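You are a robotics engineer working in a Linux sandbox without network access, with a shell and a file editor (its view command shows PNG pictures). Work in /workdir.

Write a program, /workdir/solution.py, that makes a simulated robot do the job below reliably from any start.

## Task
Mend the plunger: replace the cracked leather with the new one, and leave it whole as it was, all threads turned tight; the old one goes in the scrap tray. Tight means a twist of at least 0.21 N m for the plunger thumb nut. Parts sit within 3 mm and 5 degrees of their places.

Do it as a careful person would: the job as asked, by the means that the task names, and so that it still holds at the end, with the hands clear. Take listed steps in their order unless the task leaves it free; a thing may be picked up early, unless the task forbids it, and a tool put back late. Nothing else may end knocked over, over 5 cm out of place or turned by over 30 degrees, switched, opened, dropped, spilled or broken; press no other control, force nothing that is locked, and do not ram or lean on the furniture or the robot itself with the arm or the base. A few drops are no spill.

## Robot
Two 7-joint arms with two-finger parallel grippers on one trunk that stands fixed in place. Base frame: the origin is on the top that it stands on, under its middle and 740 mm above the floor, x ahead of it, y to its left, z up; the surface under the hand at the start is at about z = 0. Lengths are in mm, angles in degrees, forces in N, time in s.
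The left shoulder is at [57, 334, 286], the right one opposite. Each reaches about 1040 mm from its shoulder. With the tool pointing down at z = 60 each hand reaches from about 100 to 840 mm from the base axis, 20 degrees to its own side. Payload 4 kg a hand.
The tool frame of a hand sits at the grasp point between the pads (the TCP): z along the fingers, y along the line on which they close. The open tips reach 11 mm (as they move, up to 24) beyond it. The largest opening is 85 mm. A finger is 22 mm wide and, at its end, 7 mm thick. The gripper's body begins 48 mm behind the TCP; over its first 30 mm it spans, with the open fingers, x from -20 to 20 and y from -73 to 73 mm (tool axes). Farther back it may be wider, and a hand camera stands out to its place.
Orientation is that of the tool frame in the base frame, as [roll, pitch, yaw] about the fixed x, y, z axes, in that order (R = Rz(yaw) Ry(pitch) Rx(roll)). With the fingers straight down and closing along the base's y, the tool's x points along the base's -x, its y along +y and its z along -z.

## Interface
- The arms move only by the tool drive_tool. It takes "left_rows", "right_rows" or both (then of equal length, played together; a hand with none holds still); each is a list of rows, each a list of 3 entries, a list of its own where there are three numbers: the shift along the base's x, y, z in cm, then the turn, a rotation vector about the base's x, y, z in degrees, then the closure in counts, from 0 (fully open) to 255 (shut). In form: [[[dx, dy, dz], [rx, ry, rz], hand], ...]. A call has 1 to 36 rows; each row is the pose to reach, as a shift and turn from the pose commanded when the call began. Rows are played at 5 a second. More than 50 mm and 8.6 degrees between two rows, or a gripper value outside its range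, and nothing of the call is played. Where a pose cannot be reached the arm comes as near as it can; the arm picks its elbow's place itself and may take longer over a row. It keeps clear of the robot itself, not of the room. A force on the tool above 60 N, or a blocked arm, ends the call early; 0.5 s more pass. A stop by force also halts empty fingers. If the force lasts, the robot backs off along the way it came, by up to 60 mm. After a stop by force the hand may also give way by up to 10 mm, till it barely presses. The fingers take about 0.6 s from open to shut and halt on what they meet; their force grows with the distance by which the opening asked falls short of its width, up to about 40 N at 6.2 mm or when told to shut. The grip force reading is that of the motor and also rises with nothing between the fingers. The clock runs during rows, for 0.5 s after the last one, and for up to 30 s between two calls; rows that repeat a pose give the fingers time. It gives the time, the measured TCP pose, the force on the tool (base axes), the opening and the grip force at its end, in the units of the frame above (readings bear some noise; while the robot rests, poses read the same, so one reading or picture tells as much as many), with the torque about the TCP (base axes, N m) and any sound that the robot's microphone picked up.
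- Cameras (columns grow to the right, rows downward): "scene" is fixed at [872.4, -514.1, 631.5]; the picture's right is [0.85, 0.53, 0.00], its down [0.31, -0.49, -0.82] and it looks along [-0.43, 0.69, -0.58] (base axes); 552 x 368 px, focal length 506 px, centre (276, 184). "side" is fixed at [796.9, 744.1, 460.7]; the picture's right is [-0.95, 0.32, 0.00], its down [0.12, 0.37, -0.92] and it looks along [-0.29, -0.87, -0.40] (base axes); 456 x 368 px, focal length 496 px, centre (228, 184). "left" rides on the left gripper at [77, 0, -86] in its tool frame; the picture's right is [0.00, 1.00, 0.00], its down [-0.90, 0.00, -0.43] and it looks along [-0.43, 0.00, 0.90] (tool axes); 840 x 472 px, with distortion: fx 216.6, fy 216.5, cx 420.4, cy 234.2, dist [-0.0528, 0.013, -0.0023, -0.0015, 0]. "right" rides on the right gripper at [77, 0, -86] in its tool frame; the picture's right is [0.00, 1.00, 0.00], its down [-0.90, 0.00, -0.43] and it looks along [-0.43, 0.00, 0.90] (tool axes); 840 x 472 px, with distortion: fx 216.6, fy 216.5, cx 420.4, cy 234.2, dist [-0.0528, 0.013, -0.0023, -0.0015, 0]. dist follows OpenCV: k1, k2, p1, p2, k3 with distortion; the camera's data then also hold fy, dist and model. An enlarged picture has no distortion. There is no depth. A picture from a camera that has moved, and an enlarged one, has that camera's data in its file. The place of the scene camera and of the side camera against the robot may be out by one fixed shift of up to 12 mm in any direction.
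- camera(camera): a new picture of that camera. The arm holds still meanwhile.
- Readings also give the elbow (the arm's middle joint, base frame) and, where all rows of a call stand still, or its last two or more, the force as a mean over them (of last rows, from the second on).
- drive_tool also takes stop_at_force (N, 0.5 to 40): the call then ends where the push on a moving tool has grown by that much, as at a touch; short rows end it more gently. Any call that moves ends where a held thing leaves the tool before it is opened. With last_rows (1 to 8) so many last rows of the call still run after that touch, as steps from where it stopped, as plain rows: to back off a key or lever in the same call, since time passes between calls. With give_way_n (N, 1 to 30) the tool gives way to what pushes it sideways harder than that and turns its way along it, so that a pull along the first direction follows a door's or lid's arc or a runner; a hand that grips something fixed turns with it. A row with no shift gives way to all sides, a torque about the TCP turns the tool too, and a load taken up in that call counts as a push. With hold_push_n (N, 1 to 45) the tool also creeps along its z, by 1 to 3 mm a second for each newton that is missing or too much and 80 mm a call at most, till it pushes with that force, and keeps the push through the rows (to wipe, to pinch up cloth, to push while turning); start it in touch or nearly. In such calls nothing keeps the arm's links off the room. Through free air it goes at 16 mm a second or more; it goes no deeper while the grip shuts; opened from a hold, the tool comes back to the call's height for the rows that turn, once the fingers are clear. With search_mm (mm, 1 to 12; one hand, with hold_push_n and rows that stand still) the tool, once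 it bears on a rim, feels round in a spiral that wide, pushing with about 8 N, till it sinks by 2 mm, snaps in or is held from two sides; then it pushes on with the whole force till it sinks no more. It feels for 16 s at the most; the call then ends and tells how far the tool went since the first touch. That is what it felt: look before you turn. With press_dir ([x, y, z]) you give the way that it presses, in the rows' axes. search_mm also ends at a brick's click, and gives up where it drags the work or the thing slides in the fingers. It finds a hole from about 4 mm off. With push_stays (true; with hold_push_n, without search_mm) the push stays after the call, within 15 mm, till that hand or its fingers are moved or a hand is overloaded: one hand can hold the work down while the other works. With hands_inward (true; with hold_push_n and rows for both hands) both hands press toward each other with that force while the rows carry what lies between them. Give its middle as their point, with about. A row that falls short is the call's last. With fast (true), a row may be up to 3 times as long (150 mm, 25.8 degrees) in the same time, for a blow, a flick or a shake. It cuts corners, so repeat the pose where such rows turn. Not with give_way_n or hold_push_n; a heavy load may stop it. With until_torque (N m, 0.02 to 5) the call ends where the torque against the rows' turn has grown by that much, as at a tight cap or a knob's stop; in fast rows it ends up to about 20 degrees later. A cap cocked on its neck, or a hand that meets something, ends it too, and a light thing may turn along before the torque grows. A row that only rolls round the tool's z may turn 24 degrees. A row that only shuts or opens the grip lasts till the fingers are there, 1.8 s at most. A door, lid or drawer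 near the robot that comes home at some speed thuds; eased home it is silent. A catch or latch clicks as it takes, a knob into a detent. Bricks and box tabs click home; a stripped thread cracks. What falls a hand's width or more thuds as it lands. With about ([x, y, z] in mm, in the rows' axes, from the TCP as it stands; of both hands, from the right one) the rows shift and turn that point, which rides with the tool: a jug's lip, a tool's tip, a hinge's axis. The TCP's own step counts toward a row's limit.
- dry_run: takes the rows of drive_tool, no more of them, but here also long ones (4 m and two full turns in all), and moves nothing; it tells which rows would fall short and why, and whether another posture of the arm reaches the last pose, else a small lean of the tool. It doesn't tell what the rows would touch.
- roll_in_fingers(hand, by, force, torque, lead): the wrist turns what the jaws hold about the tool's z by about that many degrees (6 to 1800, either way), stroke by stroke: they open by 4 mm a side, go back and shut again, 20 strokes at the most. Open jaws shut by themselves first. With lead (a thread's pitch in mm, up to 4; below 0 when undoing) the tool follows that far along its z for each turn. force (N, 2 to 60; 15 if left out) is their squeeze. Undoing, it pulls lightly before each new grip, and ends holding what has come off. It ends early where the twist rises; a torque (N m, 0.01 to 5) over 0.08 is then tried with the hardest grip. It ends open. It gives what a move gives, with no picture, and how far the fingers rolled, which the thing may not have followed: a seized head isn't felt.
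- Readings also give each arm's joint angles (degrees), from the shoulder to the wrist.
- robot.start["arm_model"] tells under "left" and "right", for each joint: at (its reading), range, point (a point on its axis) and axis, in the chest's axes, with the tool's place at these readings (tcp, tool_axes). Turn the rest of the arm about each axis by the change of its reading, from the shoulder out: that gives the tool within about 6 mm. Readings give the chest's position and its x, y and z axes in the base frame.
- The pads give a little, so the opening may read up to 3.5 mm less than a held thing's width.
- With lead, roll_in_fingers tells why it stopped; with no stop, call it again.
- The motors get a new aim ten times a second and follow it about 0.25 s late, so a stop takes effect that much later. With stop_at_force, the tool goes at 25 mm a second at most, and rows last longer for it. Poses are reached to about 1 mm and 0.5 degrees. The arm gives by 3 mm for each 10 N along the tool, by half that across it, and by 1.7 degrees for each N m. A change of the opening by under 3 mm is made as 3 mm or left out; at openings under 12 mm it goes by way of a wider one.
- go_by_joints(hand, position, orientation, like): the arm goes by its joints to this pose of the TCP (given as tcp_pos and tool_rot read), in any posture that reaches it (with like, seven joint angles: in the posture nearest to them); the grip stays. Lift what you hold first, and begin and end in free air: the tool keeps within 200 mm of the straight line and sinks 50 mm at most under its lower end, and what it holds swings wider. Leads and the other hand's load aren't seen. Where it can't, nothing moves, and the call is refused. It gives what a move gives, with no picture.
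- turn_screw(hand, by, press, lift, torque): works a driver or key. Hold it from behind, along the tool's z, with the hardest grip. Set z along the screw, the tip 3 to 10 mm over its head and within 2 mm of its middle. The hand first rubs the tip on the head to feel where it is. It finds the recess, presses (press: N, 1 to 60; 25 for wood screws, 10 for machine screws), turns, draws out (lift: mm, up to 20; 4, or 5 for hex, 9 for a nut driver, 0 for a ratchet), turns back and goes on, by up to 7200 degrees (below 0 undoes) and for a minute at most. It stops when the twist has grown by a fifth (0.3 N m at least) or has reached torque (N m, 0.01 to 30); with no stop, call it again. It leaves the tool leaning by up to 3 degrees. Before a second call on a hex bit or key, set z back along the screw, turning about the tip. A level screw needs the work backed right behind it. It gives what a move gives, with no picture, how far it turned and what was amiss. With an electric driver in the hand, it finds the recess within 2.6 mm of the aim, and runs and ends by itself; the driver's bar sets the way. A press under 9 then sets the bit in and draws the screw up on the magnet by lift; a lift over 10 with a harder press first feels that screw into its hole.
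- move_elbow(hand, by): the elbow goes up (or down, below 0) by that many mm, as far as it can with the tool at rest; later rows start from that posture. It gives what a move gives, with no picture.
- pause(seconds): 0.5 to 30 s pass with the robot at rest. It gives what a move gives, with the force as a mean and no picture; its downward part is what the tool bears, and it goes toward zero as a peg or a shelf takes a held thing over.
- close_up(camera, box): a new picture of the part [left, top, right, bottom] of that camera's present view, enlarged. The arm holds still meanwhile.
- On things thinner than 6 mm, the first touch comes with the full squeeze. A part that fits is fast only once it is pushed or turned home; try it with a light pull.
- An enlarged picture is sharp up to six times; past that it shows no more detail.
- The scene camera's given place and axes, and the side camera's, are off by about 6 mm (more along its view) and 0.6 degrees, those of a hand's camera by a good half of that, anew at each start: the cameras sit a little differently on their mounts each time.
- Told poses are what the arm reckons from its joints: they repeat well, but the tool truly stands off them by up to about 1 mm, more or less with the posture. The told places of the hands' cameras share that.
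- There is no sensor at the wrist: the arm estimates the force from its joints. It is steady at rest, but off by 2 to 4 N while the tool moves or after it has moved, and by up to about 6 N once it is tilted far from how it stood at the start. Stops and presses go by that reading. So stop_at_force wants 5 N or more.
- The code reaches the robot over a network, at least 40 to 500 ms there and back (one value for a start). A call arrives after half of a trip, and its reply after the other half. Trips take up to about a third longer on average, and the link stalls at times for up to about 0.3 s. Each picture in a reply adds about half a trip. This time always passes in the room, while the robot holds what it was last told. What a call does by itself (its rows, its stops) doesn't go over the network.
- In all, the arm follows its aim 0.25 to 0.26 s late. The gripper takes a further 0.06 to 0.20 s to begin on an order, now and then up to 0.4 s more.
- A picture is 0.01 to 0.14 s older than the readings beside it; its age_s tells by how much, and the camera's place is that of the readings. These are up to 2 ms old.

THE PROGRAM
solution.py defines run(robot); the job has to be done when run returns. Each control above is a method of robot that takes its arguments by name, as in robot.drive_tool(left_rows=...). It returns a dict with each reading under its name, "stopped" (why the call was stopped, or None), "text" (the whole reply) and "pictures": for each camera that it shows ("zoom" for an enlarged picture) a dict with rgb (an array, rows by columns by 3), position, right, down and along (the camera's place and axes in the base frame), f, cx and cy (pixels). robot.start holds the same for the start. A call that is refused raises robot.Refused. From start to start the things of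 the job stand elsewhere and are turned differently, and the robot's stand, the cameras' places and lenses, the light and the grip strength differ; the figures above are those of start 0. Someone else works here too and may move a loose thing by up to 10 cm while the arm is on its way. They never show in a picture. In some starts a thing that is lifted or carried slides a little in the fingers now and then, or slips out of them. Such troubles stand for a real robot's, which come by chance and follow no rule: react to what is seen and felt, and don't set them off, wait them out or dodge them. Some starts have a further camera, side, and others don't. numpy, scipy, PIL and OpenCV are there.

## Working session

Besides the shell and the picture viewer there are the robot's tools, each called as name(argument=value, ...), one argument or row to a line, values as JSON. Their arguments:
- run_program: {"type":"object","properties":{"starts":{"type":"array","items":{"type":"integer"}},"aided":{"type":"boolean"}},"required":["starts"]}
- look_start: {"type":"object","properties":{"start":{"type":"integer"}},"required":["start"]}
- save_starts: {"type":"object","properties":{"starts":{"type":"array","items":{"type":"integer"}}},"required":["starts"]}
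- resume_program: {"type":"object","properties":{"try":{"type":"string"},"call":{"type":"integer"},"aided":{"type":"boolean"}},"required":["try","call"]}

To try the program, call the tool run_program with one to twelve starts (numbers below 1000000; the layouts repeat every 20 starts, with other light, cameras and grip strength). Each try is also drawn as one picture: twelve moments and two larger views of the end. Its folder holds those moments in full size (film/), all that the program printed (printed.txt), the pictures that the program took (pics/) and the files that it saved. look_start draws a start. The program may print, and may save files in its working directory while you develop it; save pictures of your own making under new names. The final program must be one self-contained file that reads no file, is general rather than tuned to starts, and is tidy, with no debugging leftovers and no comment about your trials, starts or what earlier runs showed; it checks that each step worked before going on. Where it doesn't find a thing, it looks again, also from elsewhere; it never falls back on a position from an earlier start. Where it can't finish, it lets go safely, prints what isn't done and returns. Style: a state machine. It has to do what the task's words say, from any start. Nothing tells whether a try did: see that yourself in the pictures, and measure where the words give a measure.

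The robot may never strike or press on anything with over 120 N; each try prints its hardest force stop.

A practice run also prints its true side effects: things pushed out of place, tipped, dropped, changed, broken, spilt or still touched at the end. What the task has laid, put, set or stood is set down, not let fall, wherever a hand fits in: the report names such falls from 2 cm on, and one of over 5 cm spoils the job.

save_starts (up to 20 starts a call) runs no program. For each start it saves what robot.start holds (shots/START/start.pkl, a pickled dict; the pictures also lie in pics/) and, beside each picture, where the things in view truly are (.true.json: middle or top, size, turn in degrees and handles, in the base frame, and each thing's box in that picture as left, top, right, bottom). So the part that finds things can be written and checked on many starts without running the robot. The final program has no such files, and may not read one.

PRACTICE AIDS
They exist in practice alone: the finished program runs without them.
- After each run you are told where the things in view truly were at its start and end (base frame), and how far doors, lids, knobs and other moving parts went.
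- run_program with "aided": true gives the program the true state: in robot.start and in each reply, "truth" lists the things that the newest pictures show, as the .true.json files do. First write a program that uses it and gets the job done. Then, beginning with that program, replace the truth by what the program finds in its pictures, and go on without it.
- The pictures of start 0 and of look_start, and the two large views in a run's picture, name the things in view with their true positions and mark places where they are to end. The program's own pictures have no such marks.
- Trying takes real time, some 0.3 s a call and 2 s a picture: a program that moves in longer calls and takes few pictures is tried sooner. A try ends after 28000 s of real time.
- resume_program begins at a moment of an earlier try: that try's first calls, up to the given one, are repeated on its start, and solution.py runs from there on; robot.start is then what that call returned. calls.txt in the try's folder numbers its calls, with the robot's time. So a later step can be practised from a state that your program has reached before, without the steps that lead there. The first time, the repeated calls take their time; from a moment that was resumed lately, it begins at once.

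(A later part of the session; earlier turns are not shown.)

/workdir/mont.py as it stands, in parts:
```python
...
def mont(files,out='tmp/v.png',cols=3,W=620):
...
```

View /workdir/tmp/v.png

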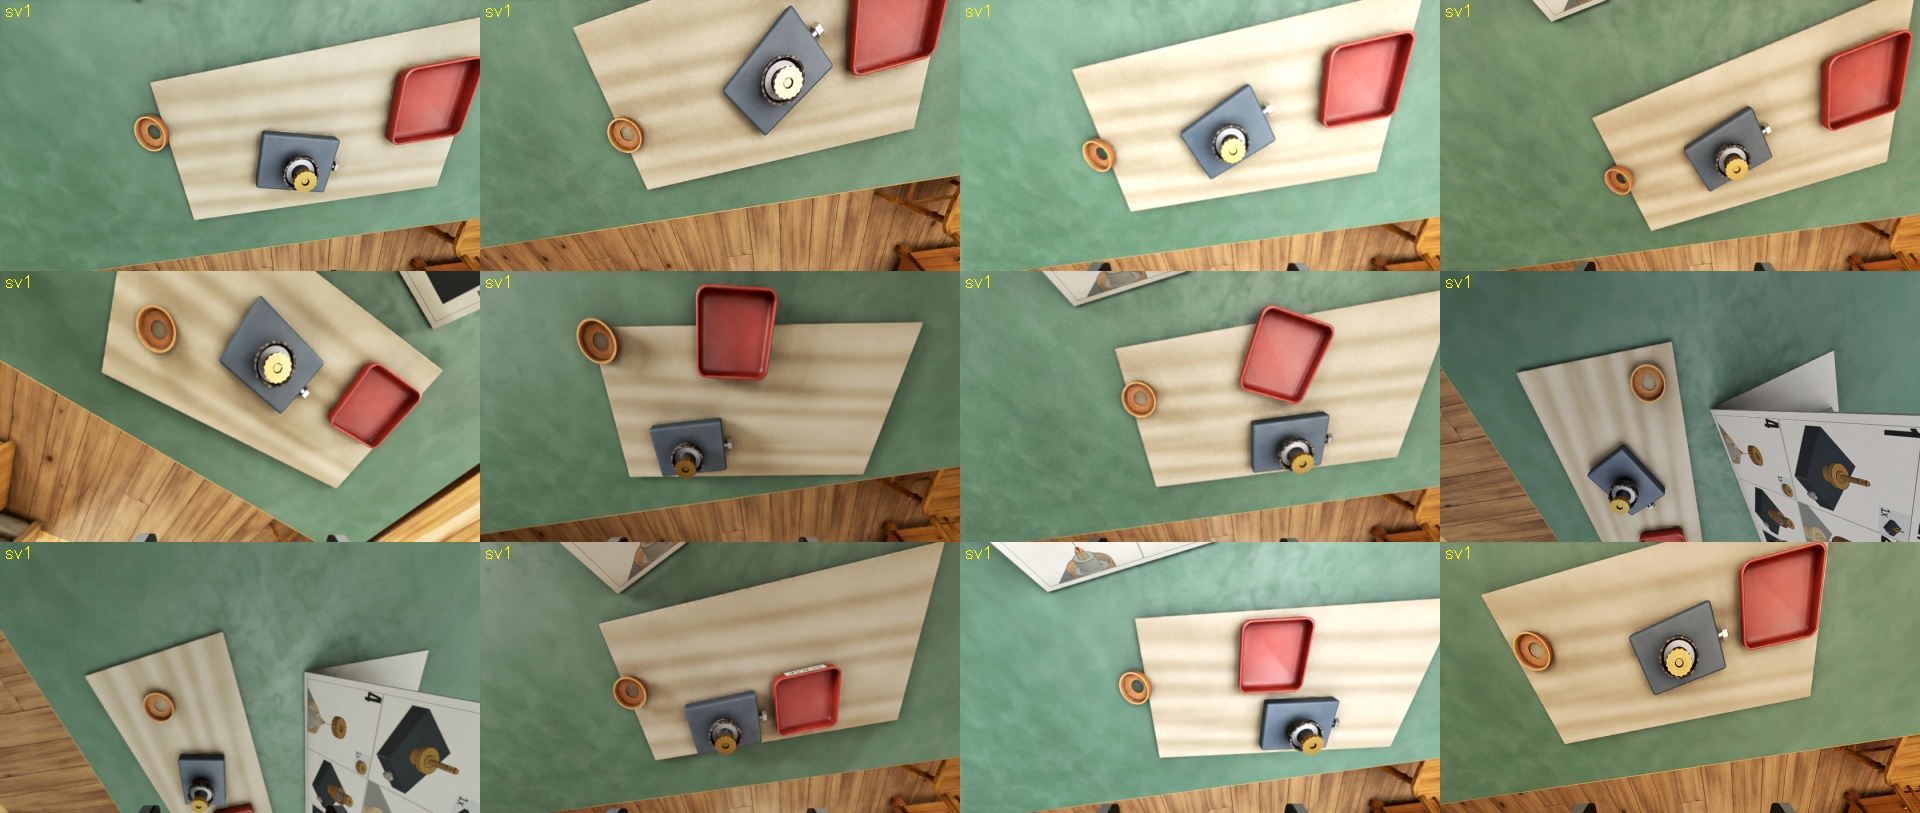

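```bash
cd /workdir && ls && cat base.py && cat g1.py && cat mont.py
```

```text
base.py
e1.py
e10.py
e2.py
e3.py
e4.py
e5.py
e6.py
e7.py
e8.py
e9.py
g1.py
mont.py
ov.py
pics
runs
shots
solution.py
start0
summ.py
tmp
import numpy as np, cv2, pickle, json
from scipy.spatial.transform import Rotation as Rot

def rotm(rpy): return Rot.from_euler('xyz', rpy, degrees=True).as_matrix()
def Rz(a): return Rot.from_euler('z', a, degrees=True).as_matrix()
def Ry(a): return Rot.from_euler('y', a, degrees=True).as_matrix()
def Rx(a): return Rot.from_euler('x', a, degrees=True).as_matrix()
DOWN = np.diag([-1., 1., -1.])

class X:
    def __init__(s, robot):
        s.r = robot; s.last = robot.start; s.g = {'left':0,'right':0}; s.n=0; s.truth={}
        s.upd(robot.start)
    def upd(s, rep):
        if 'left_tcp_pos' in rep: s.last = rep
        for t in (rep.get('truth') or []):
            if isinstance(t, dict): s.truth[t['name']] = t
        return rep
    def pose(s, h): return np.array(s.last[h+'_tcp_pos'],float), rotm(s.last[h+'_tool_rot'])
    def brief(s,h,tag=''):
        l=s.last
        print(tag, 't',l['time_s'], 'p',l[h+'_tcp_pos'],'r',l[h+'_tool_rot'],'F',l[h+'_contact_force'],'T',l[h+'_ft_torque'],'o',l[h+'_opening'],'g',l[h+'_grip_force'],'j',l[h+'_joint angles'],'stop',l.get('stopped'))
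    def move(s, h, p=None, R=None, g=None, step=35., rstep=8., hold=1, **kw):
        p0,R0 = s.pose(h)
        p = p0 if p is None else np.array(p,float); R = R0 if R is None else R
        if g is not None: s.g[h]=g
        d=p-p0; rv=Rot.from_matrix(R@R0.T).as_rotvec(degrees=True)
        n=max(1,int(np.ceil(max(np.linalg.norm(d)/step,np.linalg.norm(rv)/rstep))))
        rows=[[list(map(float,d*k/n/10)),list(map(float,rv*k/n)),s.g[h]] for k in range(1,n+1)]
        rows+= [rows[-1]]*hold
        return s.upd(s.r.drive_tool(**{h+'_rows':rows},**kw))
    def grip(s,h,g,n=3):
        s.g[h]=g
        return s.upd(s.r.drive_tool(**{h+'_rows':[[[0,0,0],[0,0,0],g]]*n}))
    def zoom(s, cam, box, name=None):
        rep=s.upd(s.r.close_up(camera=cam, box=[int(round(b)) for b in box]))
        pic=rep['pictures']['zoom']
        if name: s.save(pic,name)
        return pic
    def cam(s, cam, name=None):
        rep=s.upd(s.r.camera(camera=cam)); pic=rep['pictures'][cam]
        if name: s.save(pic,name)
        return pic
    def save(s,pic,name):
        cv2.imwrite(name+'.png', pic['rgb'][:,:,::-1])
        pickle.dump(dict(pic=pic,last={k:v for k,v in s.last.items() if k!='pictures'},truth=s.truth),open(name+'.pkl','wb'))

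def project(pic,P):
    d=np.array(P,float)-pic['position']
    x=d@pic['right']/(d@pic['along']); y=d@pic['down']/(d@pic['along'])
    if 'dist' in pic:
        k1,k2,p1,p2,k3=pic['dist']; r2=x*x+y*y; k=1+k1*r2+k2*r2*r2+k3*r2**3
        x,y=x*k+2*p1*x*y+p2*(r2+2*x*x), y*k+p1*(r2+2*y*y)+2*p2*x*y
    return np.array([pic['cx']+pic['f']*x, pic['cy']+pic.get('fy',pic['f'])*y])
def handcam(x,h):
    p,R=x.pose(h); s=x.r.start['pictures'][h] if h in x.r.start.get('pictures',{}) else None
    return dict(position=p+R@np.array([77,0,-86.]),right=R@np.array([0,1.,0]),down=R@np.array([-.902,0,-.431]),along=R@np.array([-.431,0,.902]),f=216.6,cx=420.4,cy=234.2,dist=[-0.0528,0.013,-0.0023,-0.0015,0])
def around(pic,P,w,hh=None):
    u=project(pic,P); hh=hh or w
    return [u[0]-w,u[1]-hh,u[0]+w,u[1]+hh]
def tr(x,*names):
    for n in names:
        t=x.truth.get(n); print('   ',n,t and (t.get('centre'),t.get('yaw'),t.get('tilt'),t.get('foot_top_z')))
def short(rep,h='right'):
    print('\n'.join(l for l in rep['text'].split('\n') if not l.startswith(('left' if h=='right' else 'right','chest'))))
def settle(x,h,p,R,g=None,tol=0.4):
    p=np.array(p,float)
    x.move(h,p,R,g=g,hold=2)
    for i in range(2):
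        if np.linalg.norm(x.pose(h)[0]-p)<tol: break
        x.move(h,p,R,hold=2)
SD={'position': np.array([796.9, 744.1, 460.7]), 'right': np.array([-0.949 ,  0.3152,  0.    ]), 'down': np.array([ 0.1245,  0.3748, -0.9187]), 'along': np.array([-0.2896, -0.8719, -0.395 ]), 'f': 495.5, 'cx': 228.0, 'cy': 184.0}
def ori(az,lean=0.): return Rz(az-180)@DOWN@Ry(-lean)
def path_rows(p0,R0,poses,g):
    return [[list(map(float,(np.array(p)-p0)/10)),list(map(float,Rot.from_matrix(R@R0.T).as_rotvec(degrees=True))),g] for p,R in poses]
PL=[(543,32),(553,38),(447,-23),(563,-42),(433,44),(511,-19),(507,-5),(508,39),(469,-44),(536,32),(443,5),(557,67),(559,-105),(585,93),(616,-169),(509,1),(688,-159),(579,-50),(604,109),(466,-44)]
def B_(x,h,tag):
    l=x.last; print(tag,'t',l['time_s'],l[h+'_tcp_pos'],'F',l[h+'_contact_force'],'o',l[h+'_opening'],'g',l[h+'_grip_force'],(l['stopped'] or '')[-90:],[s for s in l['text'].split('\n') if not s.startswith(('left','right','chest','time','stop'))])
def run(robot):
    x=X(robot); A='right'
    T=lambda n: np.array(x.truth[n]['centre']) if n in x.truth else None
    def place(cam,az,lean):
        R=ori(az,lean); return np.array(cam,float)-R@np.array([77,0,-86.]),R
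    x.move('left',[400,450,340],ori(200),step=45)
    p,R=place([400,-30,410],170,10); x.move(A,p,R,step=45); B_(x,A,'survey')
    x.zoom(A,[210,35,630,272],'sv1'); x.cam('scene','scene')
    P=T('plunger thumb nut')
    def ctx(P,name,az=150):
        p,R=place([P[0]-40*np.cos(np.radians(az-180)),P[1]-40*np.sin(np.radians(az-180)),290],az,0)
        x.move(A,p,R,step=45); x.zoom(A,[280,75,560,233],name); B_(x,A,name)
    ctx(P,'ctx_nut')
    for k,az in enumerate((150,30,-90)):
        P=T('plunger thumb nut'); x.move(A,[P[0],P[1],140],ori(az),step=45,hold=2)
        x.zoom(A,around(handcam(x,A),[P[0],P[1],88],80,45),'nut%d'%k); print(T('plunger thumb nut'),x.last['right_tcp_pos'],x.last['right_tool_rot'],x.last['right_joint angles'])
    x.move(A,[P[0],P[1],200],ori(30),step=45)
    L=T('new leather'); ctx(L,'ctx_new'); print('new',L,T('new leather'),x.truth['new leather']['tilt'])
    L=T('new leather'); x.move(A,[L[0],L[1],200],ori(90),step=45);  x.move(A,[L[0],L[1],85],ori(90),step=45,hold=2)
    x.zoom(A,around(handcam(x,A),L,80,45),'new'); print('new',L,T('new leather'))
    x.move(A,[L[0],L[1],250],ori(120),step=45)
    if P[0]>610 and P[1]<-100:
        p,R=place([600,-200,380],170,15); x.move(A,p,R,step=45); x.zoom(A,[210,35,630,272],'sv2'); B_(x,A,'sv2'); print(T('scrap tray'))
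    print({n:t.get('centre') for n,t in x.truth.items()})
import sys,cv2,numpy as np
def mont(files,out='tmp/v.png',cols=3,W=620):
    ims=[]
    for f in files:
        im=cv2.imread(f) if isinstance(f,str) else f
        if im is None: continue
        im=cv2.resize(im,(W,int(im.shape[0]*W/im.shape[1])),interpolation=cv2.INTER_AREA if im.shape[1]>W else cv2.INTER_CUBIC)
        if isinstance(f,str): cv2.putText(im,f.split('/')[-1][:-4],(4,16),0,.55,(0,255,255),1)
        ims.append(im)
    H=max(i.shape[0] for i in ims)
    ims=[np.pad(i,((0,H-i.shape[0]),(0,0),(0,0))) for i in ims]
    while len(ims)%cols: ims.append(np.zeros_like(ims[0]))
    cv2.imwrite(out,np.vstack([np.hstack(ims[i:i+cols]) for i in range(0,len(ims),cols)]))
if __name__=='__main__':
    d=sys.argv[1]; cols=int(sys.argv[2]); W=int(sys.argv[3])
    mont([f'{d}/{n}.png' for n in sys.argv[4:]],cols=cols,W=W)
```

```bash
cd /workdir && ls runs && ls runs/015_start21 runs/015_start21/pics && ls shots/0 shots/0/pics && cat shots/0/pics/*scene*.true.json | head -80
```

```text
002_start0
003_start0
004_start0
005_start0
006_start0
007_start0
008_start0
009_start0
010_start0
011_start0
012_start0
013_start0
014_start0
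015_start21
015_start24
015_start26
015_start29
015_start30
015_start32
015_start33
015_start34
015_start36
015_start37
015_start38
015_start39
runs/015_start21:
calls.txt
ctx_new.pkl
ctx_new.png
ctx_nut.pkl
ctx_nut.png
film
film.png
new.pkl
new.png
nut0.pkl
nut0.png
nut1.pkl
nut1.png
nut2.pkl
nut2.png
pics
printed.txt
scene.pkl
scene.png
solution.py
sv1.pkl
sv1.png

runs/015_start21/pics:
000_left.json
000_left.png
000_right.json
000_right.png
000_scene.json
000_scene.png
000_side.json
000_side.png
003_zoom.json
003_zoom.png
004_scene.json
004_scene.png
006_zoom.json
006_zoom.png
008_zoom.json
008_zoom.png
011_zoom.json
011_zoom.png
013_zoom.json
013_zoom.png
017_zoom.json
017_zoom.png
021_zoom.json
021_zoom.png
shots/0:
pics
start.pkl

shots/0/pics:
000_left.json
000_left.png
000_left.true.json
000_right.json
000_right.png
000_right.true.json
000_scene.json
000_scene.png
000_scene.true.json
000_side.json
000_side.png
000_side.true.json
{"time_s": 0.0, "things": [{"name": "plunger body", "centre": [547.0, 37.0, 53.0], "size": [133.0, 90.0, 89.0], "yaw": 47.0, "tilt": 0, "foot_top_z": [9.0, 98.0], "box": [236, 233, 316, 298]}, {"name": "new leather", "centre": [517.0, -135.0, 18.0], "size": [52.0, 52.0, 17.0], "yaw": -40.0, "tilt": 0, "foot_top_z": [9.0, 26.0], "box": [184, 313, 220, 347]}, {"name": "iron spreader", "centre": [543.0, 32.0, 74.0], "size": [41.0, 41.0, 26.0], "yaw": 47.0, "tilt": 0, "foot_top_z": [61.0, 87.0], "box": [263, 242, 287, 255]}, {"name": "plunger thumb nut", "centre": [543.0, 32.0, 94.0], "size": [32.0, 32.0, 14.0], "yaw": 47.0, "tilt": 0, "foot_top_z": [87.0, 101.0], "box": [265, 227, 285, 244]}, {"name": "cracked leather", "centre": [543.0, 32.0, 66.0], "size": [52.0, 52.0, 17.0], "yaw": 47.0, "tilt": 0, "foot_top_z": [58.0, 75.0], "box": [259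, 238, 290, 263]}, {"name": "scrap", "top": [485.0, 225.0, 13.0], "size": [94.0, 94.0], "yaw": 92.0}, {"name": "plunger leaflet", "centre": [234.0, -28.0, 133.0], "size": [420.0, 193.0, 265.0], "yaw": 93.0, "tilt": 0, "foot_top_z": [0.0, 265.0], "box": [0, 62, 224, 331]}, {"name": "scrap tray", "centre": [485.0, 225.0, 23.0], "size": [100.0, 100.0, 28.0], "yaw": 92.0, "tilt": 0, "foot_top_z": [9.0, 37.0], "box": [269, 177, 331, 224]}, {"name": "plunger work board", "centre": [522.0, 61.0, 5.0], "size": [460.0, 240.0, 9.0], "yaw": 92.0, "tilt": 0, "foot_top_z": [0.0, 9.0], "box": [135, 178, 380, 368]}]}
```

```bash
cd /workdir && python3 -c "
from mont import mont
mont([f'shots/{i}/pics/000_scene.png' for i in range(20)],cols=4,W=480)"
cat > tmp/lay.py <<'E'
import json,pickle,numpy as np
for i in range(20):
    T={}
    for c in ('scene','side','left','right'):
        try:
            for t in json.load(open(f'shots/{i}/pics/000_{c}.true.json'))['things']: T[t['name']]=t
        except Exception as e: pass
    s=pickle.load(open(f'shots/{i}/start.pkl','rb'))
    f=lambda n: (T[n]['centre'],T[n]['yaw']) if n in T else None
    print(i,'nut',f('plunger thumb nut'),'new',f('new leather'),'tray',f('scrap tray'),'board',f('plunger work board'),'leaf',f('plunger leaflet'),[n for n in T if n not in ('plunger body','new leather','iron spreader','plunger thumb nut','cracked leather','scrap tray','scrap','plunger leaflet','plunger work board')])
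    print('    L',s['left_tcp_pos'],s['left_joint angles'][6],'R',s['right_tcp_pos'],s['right_tool_rot'],s['right_joint angles'], list(s['pictures']))
E
python3 tmp/lay.py
```

```text
0 nut ([543.0, 32.0, 94.0], 47.0) new ([517.0, -135.0, 18.0], -40.0) tray ([485.0, 225.0, 23.0], 92.0) board ([522.0, 61.0, 5.0], 92.0) leaf ([234.0, -28.0, 133.0], 93.0) []
    L [471.8, 270.9, 330.7] 148.6 R [438.7, -137.8, 299.3] [180.0, 0.1, -180.0] [0.8, 20.5, -36.8, 87.2, 12.5, 76.3, 141.3] ['scene', 'right', 'left', 'side']
1 nut ([553.0, 38.0, 94.0], 75.0) new ([469.0, -180.0, 14.0], -157.0) tray ([498.0, 233.0, 23.0], 89.0) board ([526.0, 68.0, 5.0], 89.0) leaf ([208.0, 58.0, 133.0], 94.0) []
    L [468.9, 274.8, 258.0] 155.7 R [442.1, -126.8, 272.9] [180.0, 0.0, -180.0] [2.8, 22.8, -36.1, 89.2, 13.9, 72.5, 139.0] ['scene', 'right', 'left', 'side']
2 nut ([447.0, -23.0, 94.0], 78.0) new ([512.0, -166.0, 18.0], 29.0) tray ([438.0, 176.0, 23.0], 92.0) board ([474.0, 12.0, 5.0], 92.0) leaf ([205.0, 34.0, 133.0], 93.0) []
    L [435.2, 148.0, 343.0] 146.1 R [482.5, -250.5, 280.7] [180.0, 0.0, -179.9] [-31.0, 33.3, -68.8, 88.2, 31.3, 80.1, 140.0] ['scene', 'right', 'left', 'side']
3 nut ([563.0, -42.0, 94.0], 90.0) new ([519.0, -153.0, 18.0], -115.0) tray ([491.0, 167.0, 23.0], 88.0) board ([517.0, 1.0, 5.0], 88.0) leaf ([265.0, 1.0, 133.0], 91.0) []
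    L [443.0, 123.1, 312.8] 140.2 R [425.5, -174.9, 338.7] [-180.0, 0.0, 179.9] [-11.2, 17.0, -46.0, 86.1, 12.2, 82.1, 144.7] ['scene', 'right', 'left', 'side']
4 nut ([433.0, 44.0, 94.0], 128.0) new ([468.0, -190.0, 18.0], 75.0) tray ([397.0, 190.0, 23.0], 93.0) board ([437.0, 27.0, 5.0], 93.0) leaf ([186.0, -6.0, 133.0], 92.0) []
    L [421.2, 182.9, 324.8] 149.3 R [446.5, -108.0, 262.1] [180.0, -0.1, -179.9] [8.7, 24.1, -30.9, 88.2, 12.7, 71.3, 138.6] ['scene', 'right', 'left', 'side']
5 nut ([511.0, -19.0, 94.0], 124.0) new ([534.0, -212.0, 18.0], -18.0) tray ([487.0, 160.0, 23.0], 90.0) board ([518.0, -4.0, 5.0], 90.0) leaf ([236.0, 10.0, 133.0], 103.0) []
    L [436.9, 142.8, 339.3] 142.8 R [503.3, -205.6, 288.1] [-180.0, 0.0, 180.0] [-17.5, 31.5, -55.5, 81.5, 26.0, 80.4, 141.7] ['scene', 'right', 'left', 'side']
6 nut ([507.0, -5.0, 94.0], 114.0) new ([504.0, -219.0, 15.0], -55.0) tray ([469.0, 184.0, 23.0], 91.0) board ([501.0, 20.0, 5.0], 91.0) leaf ([203.0, 23.0, 133.0], 94.0) []
    L [484.2, 246.1, 337.8] 151.8 R [436.4, -145.9, 285.8] [-179.9, 0.0, -179.9] [-1.5, 20.8, -38.7, 90.0, 13.4, 74.0, 141.1] ['scene', 'right', 'left', 'side']
7 nut ([508.0, 39.0, 94.0], 99.0) new ([469.0, -127.0, 18.0], -76.0) tray ([482.0, 222.0, 23.0], 91.0) board ([514.0, 57.0, 5.0], 91.0) leaf ([211.0, 29.0, 133.0], 104.0) []
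    L [417.2, 193.2, 360.4] 153.3 R [426.3, -174.1, 347.2] [-180.0, 0.0, 179.9] [-10.9, 16.8, -45.9, 84.6, 12.1, 83.7, 144.8] ['scene', 'right', 'left', 'side']
8 nut ([469.0, -44.0, 94.0], 97.0) new ([466.0, -192.0, 18.0], 67.0) tray ([493.0, 154.0, 23.0], 88.0) board ([516.0, -12.0, 5.0], 88.0) leaf ([190.0, 18.0, 133.0], 81.0) []
    L [364.6, 91.3, 343.0] 138.5 R [406.7, -214.4, 344.0] [180.0, 0.1, -179.9] [-35.0, 20.4, -73.7, 90.0, 19.7, 84.3, 140.4] ['scene', 'right', 'left', 'side']
9 nut ([536.0, 32.0, 94.0], 113.0) new ([557.0, -164.0, 16.0], -23.0) tray ([471.0, 227.0, 23.0], 100.0) board ([529.0, 69.0, 5.0], 100.0) leaf ([212.0, 13.0, 133.0], 96.0) []
    L [520.6, 317.0, 271.8] 153.7 R [435.8, -146.3, 343.4] [180.0, 0.0, -180.0] [-3.1, 19.2, -41.3, 81.6, 12.6, 83.9, 142.0] ['scene', 'right', 'left', 'side']
10 nut ([443.0, 5.0, 94.0], 42.0) new ([380.0, -143.0, 18.0], -171.0) tray ([535.0, 154.0, 23.0], 53.0) board ([459.0, 5.0, 5.0], 53.0) leaf ([224.0, 172.0, 133.0], 40.0) []
    L [504.4, 203.3, 271.7] 145.9 R [495.8, -222.3, 281.4] [179.9, 0.1, -180.0] [-24.2, 33.8, -64.3, 84.6, 30.5, 80.5, 138.8] ['scene', 'right', 'left', 'side']
11 nut ([557.0, 67.0, 94.0], 119.0) new ([477.0, -145.0, 18.0], 167.0) tray ([487.0, 216.0, 23.0], 94.0) board ([528.0, 54.0, 5.0], 94.0) leaf ([270.0, -42.0, 133.0], 93.0) []
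    L [458.1, 292.2, 336.9] 149.4 R [430.1, -163.8, 271.5] [-179.9, 0.1, 180.0] [-5.4, 19.9, -40.2, 94.3, 13.6, 70.8, 142.3] ['scene', 'right', 'left', 'side']
12 nut ([559.0, -105.0, 94.0], 87.0) new ([386.0, -193.0, 18.0], 85.0) tray ([411.0, -8.0, 23.0], -12.0) board ([522.0, 5.0, 5.0], 81.0) leaf ([196.0, 22.0, 133.0], 88.0) []
    L [453.2, 75.6, 359.2] 141.2 R [378.2, -260.7, 342.4] [179.9, 0.0, -179.8] [121.5, -30.8, 74.6, 99.3, 29.5, 89.6, 130.8] ['scene', 'right', 'left', 'side']
13 nut ([585.0, 93.0, 94.0], 88.0) new ([472.0, -134.0, 18.0], -105.0) tray ([455.0, 82.0, 23.0], -114.0) board ([528.0, 75.0, 5.0], 88.0) leaf ([241.0, 19.0, 133.0], 93.0) []
    L [408.0, 212.6, 356.3] 158.3 R [362.0, -101.9, 345.4] [-180.0, 0.0, 180.0] [20.4, 10.3, -20.0, 88.7, 3.5, 81.6, 139.3] ['scene', 'right', 'left', 'side']
14 nut ([616.0, -169.0, 94.0], 26.0) new ([457.0, -87.0, 18.0], -127.0) tray None board ([640.0, -166.0, 5.0], -1.0) leaf ([693.0, 149.0, 133.0], 15.0) []
    L [453.6, 76.2, 357.7] 141.1 R [457.4, -294.8, 268.0] [-179.9, 0.0, 179.8] [-43.4, 36.6, -80.7, 95.3, 36.8, 80.2, 137.6] ['scene', 'right', 'left', 'side']
15 nut ([509.0, 1.0, 94.0], 96.0) new ([423.0, -163.0, 18.0], 139.0) tray ([427.0, 200.0, 23.0], 98.0) board ([481.0, 42.0, 5.0], 98.0) leaf ([196.0, -18.0, 133.0], 91.0) []
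    L [432.7, 155.4, 294.1] 141.3 R [493.1, -229.5, 304.4] [180.0, 0.1, 179.9] [-25.8, 32.7, -66.2, 82.3, 29.8, 84.0, 140.0] ['scene', 'right', 'left', 'side']
16 nut ([688.0, -159.0, 94.0], -11.0) new ([521.0, -194.0, 18.0], -152.0) tray None board ([670.0, -161.0, 5.0], 5.0) leaf ([721.0, 151.0, 133.0], 0.0) []
    L [368.9, 75.5, 336.9] 137.0 R [501.7, -420.5, 328.1] [-180.0, 0.1, 180.0] [28.4, 28.1, 65.8, 80.5, -25.5, 87.4, -144.2] ['scene', 'right', 'left', 'side']
17 nut ([579.0, -50.0, 94.0], 92.0) new ([500.0, -192.0, 18.0], -61.0) tray ([563.0, 88.0, 23.0], -88.0) board ([517.0, 27.0, 5.0], 91.0) leaf ([217.0, 7.0, 133.0], 108.0) []
    L [425.7, 173.8, 290.9] 147.0 R [425.7, -176.2, 331.7] [179.9, 0.0, 180.0] [-12.2, 17.4, -47.1, 87.1, 12.7, 81.0, 144.4] ['scene', 'right', 'left', 'side']
18 nut ([604.0, 109.0, 94.0], 83.0) new ([496.0, -154.0, 14.0], 18.0) tray ([485.0, 67.0, 23.0], 83.0) board ([548.0, 88.0, 5.0], 83.0) leaf ([246.0, -30.0, 133.0], 93.0) []
    L [481.3, 251.9, 261.0] 160.4 R [435.0, -149.2, 344.8] [-180.0, 0.0, 180.0] [-3.7, 18.8, -41.6, 81.7, 12.4, 84.1, 142.4] ['scene', 'right', 'left', 'side']
19 nut ([466.0, -44.0, 94.0], 101.0) new ([428.0, -258.0, 18.0], 50.0) tray ([430.0, 98.0, 23.0], 92.0) board ([465.0, -66.0, 5.0], 92.0) leaf ([161.0, -54.0, 133.0], 89.0) []
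    L [444.4, 117.7, 325.3] 140.8 R [417.1, -194.4, 329.6] [179.9, 0.1, 180.0] [-24.3, 18.9, -61.1, 89.9, 16.7, 81.0, 141.9] ['scene', 'right', 'left', 'side']
```

View /workdir/tmp/v.png

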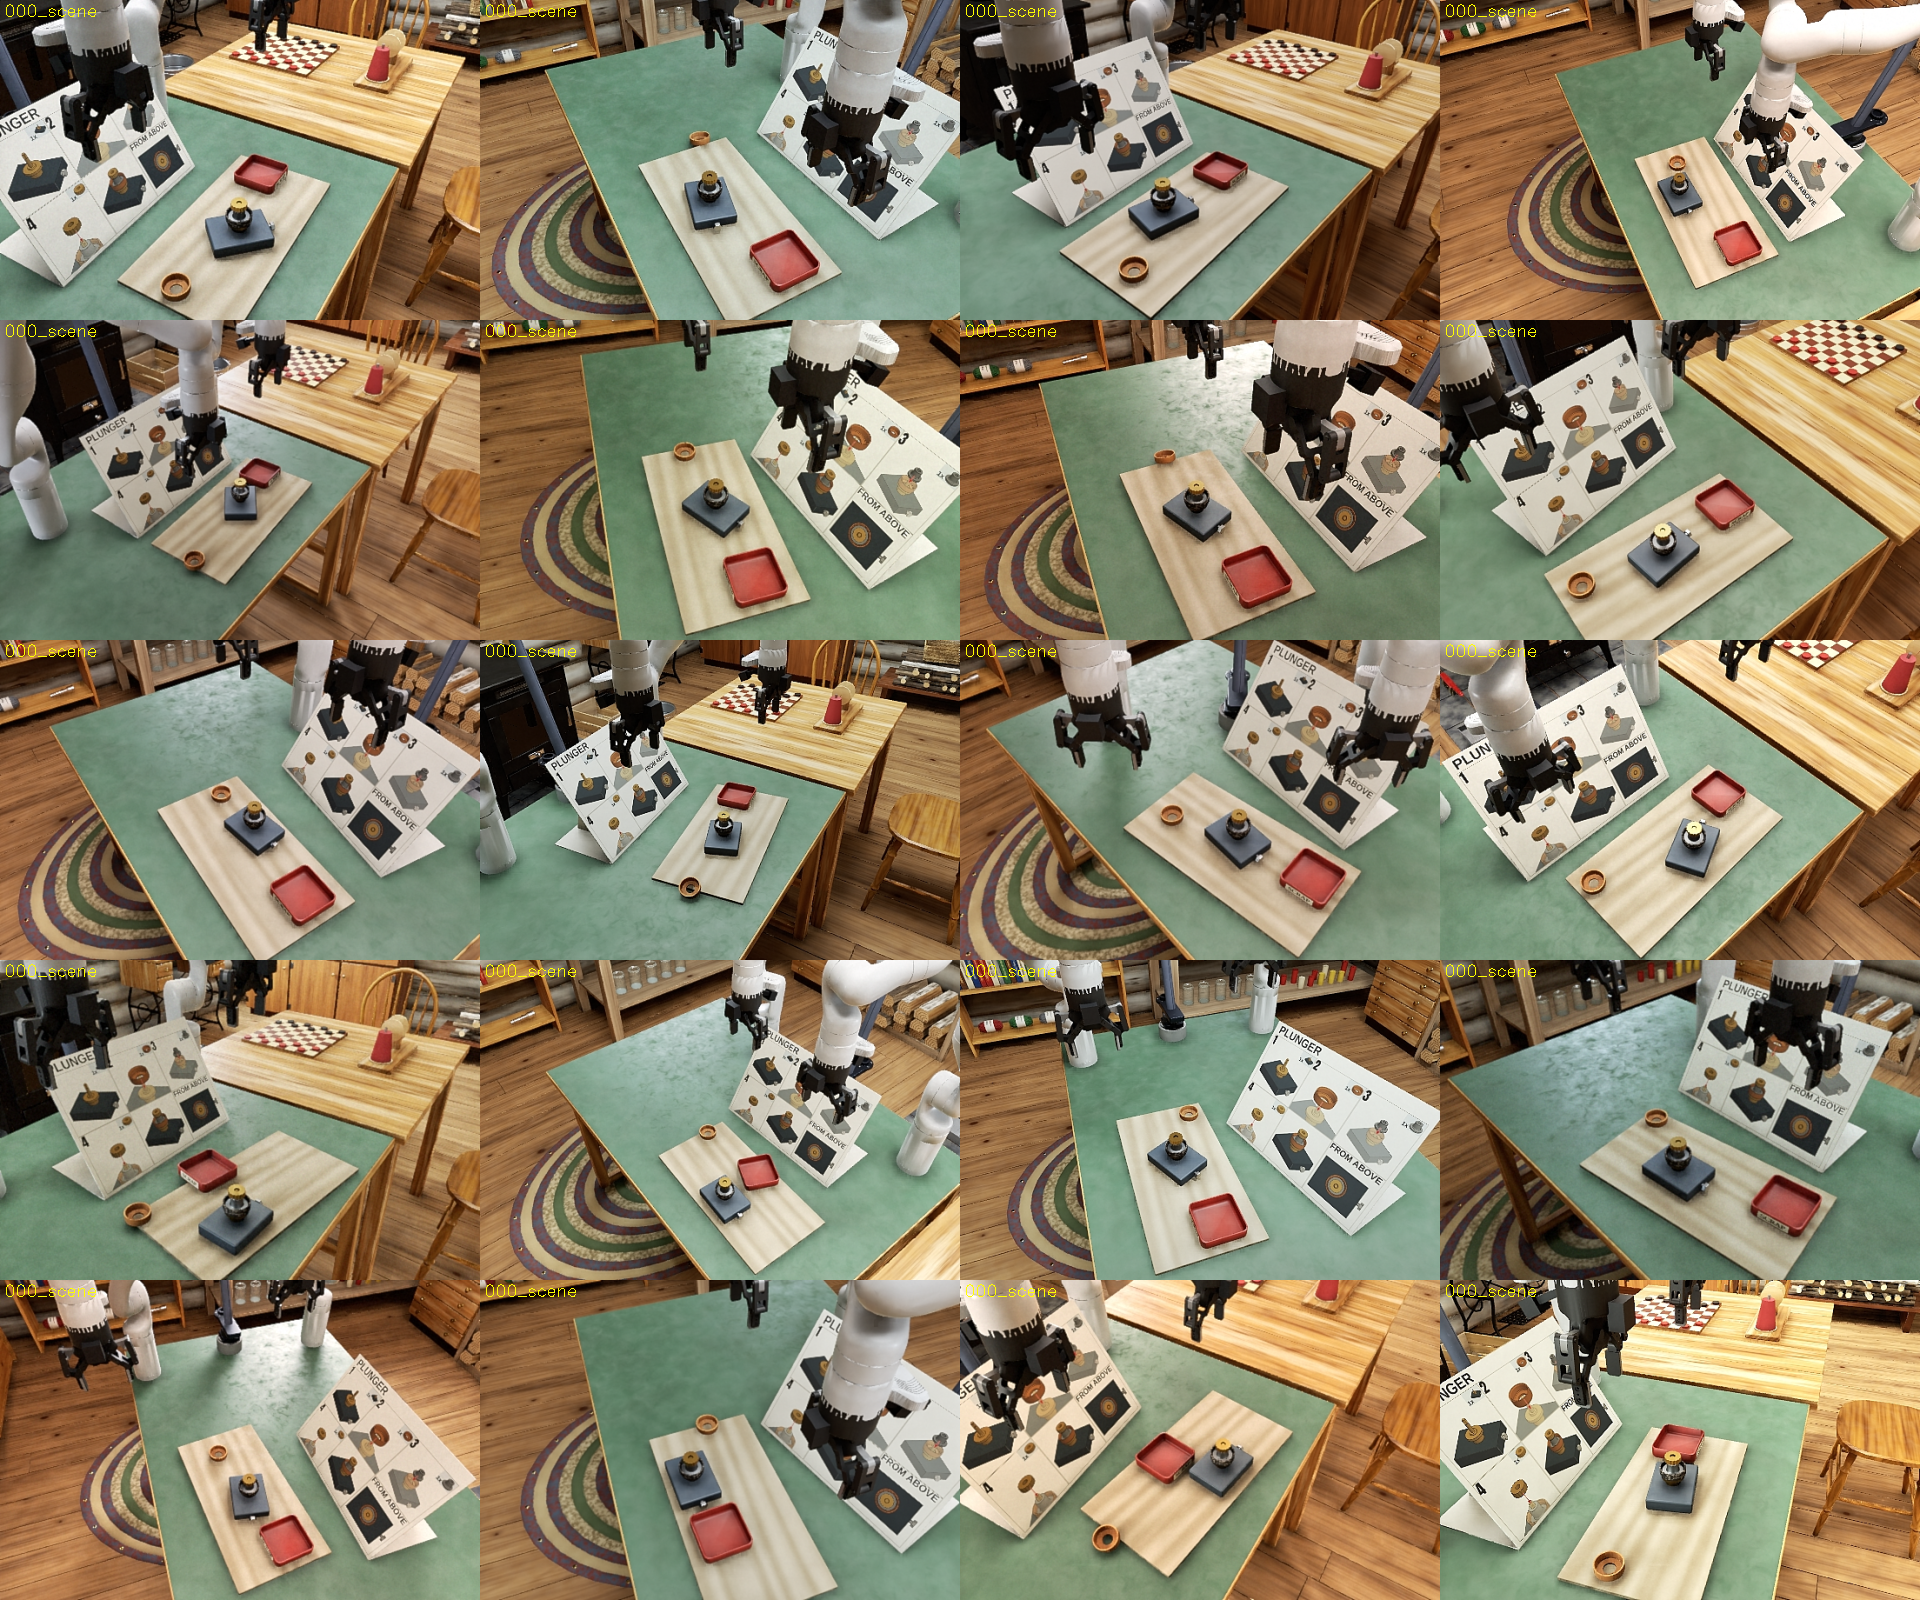

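```bash
cd /workdir && python3 -c "
from mont import mont
S=[21,24,26,29,30,33,34,37,38,39]
mont([f'runs/015_start{s}/nut1.png' for s in S]+['runs/015_start32/nut2.png','runs/015_start36/nut2.png'],cols=3,W=620)
mont([f'runs/015_start{s}/new.png' for s in S+[32,36]],out='tmp/w.png',cols=3,W=620)"
```

```text
(no output)
```

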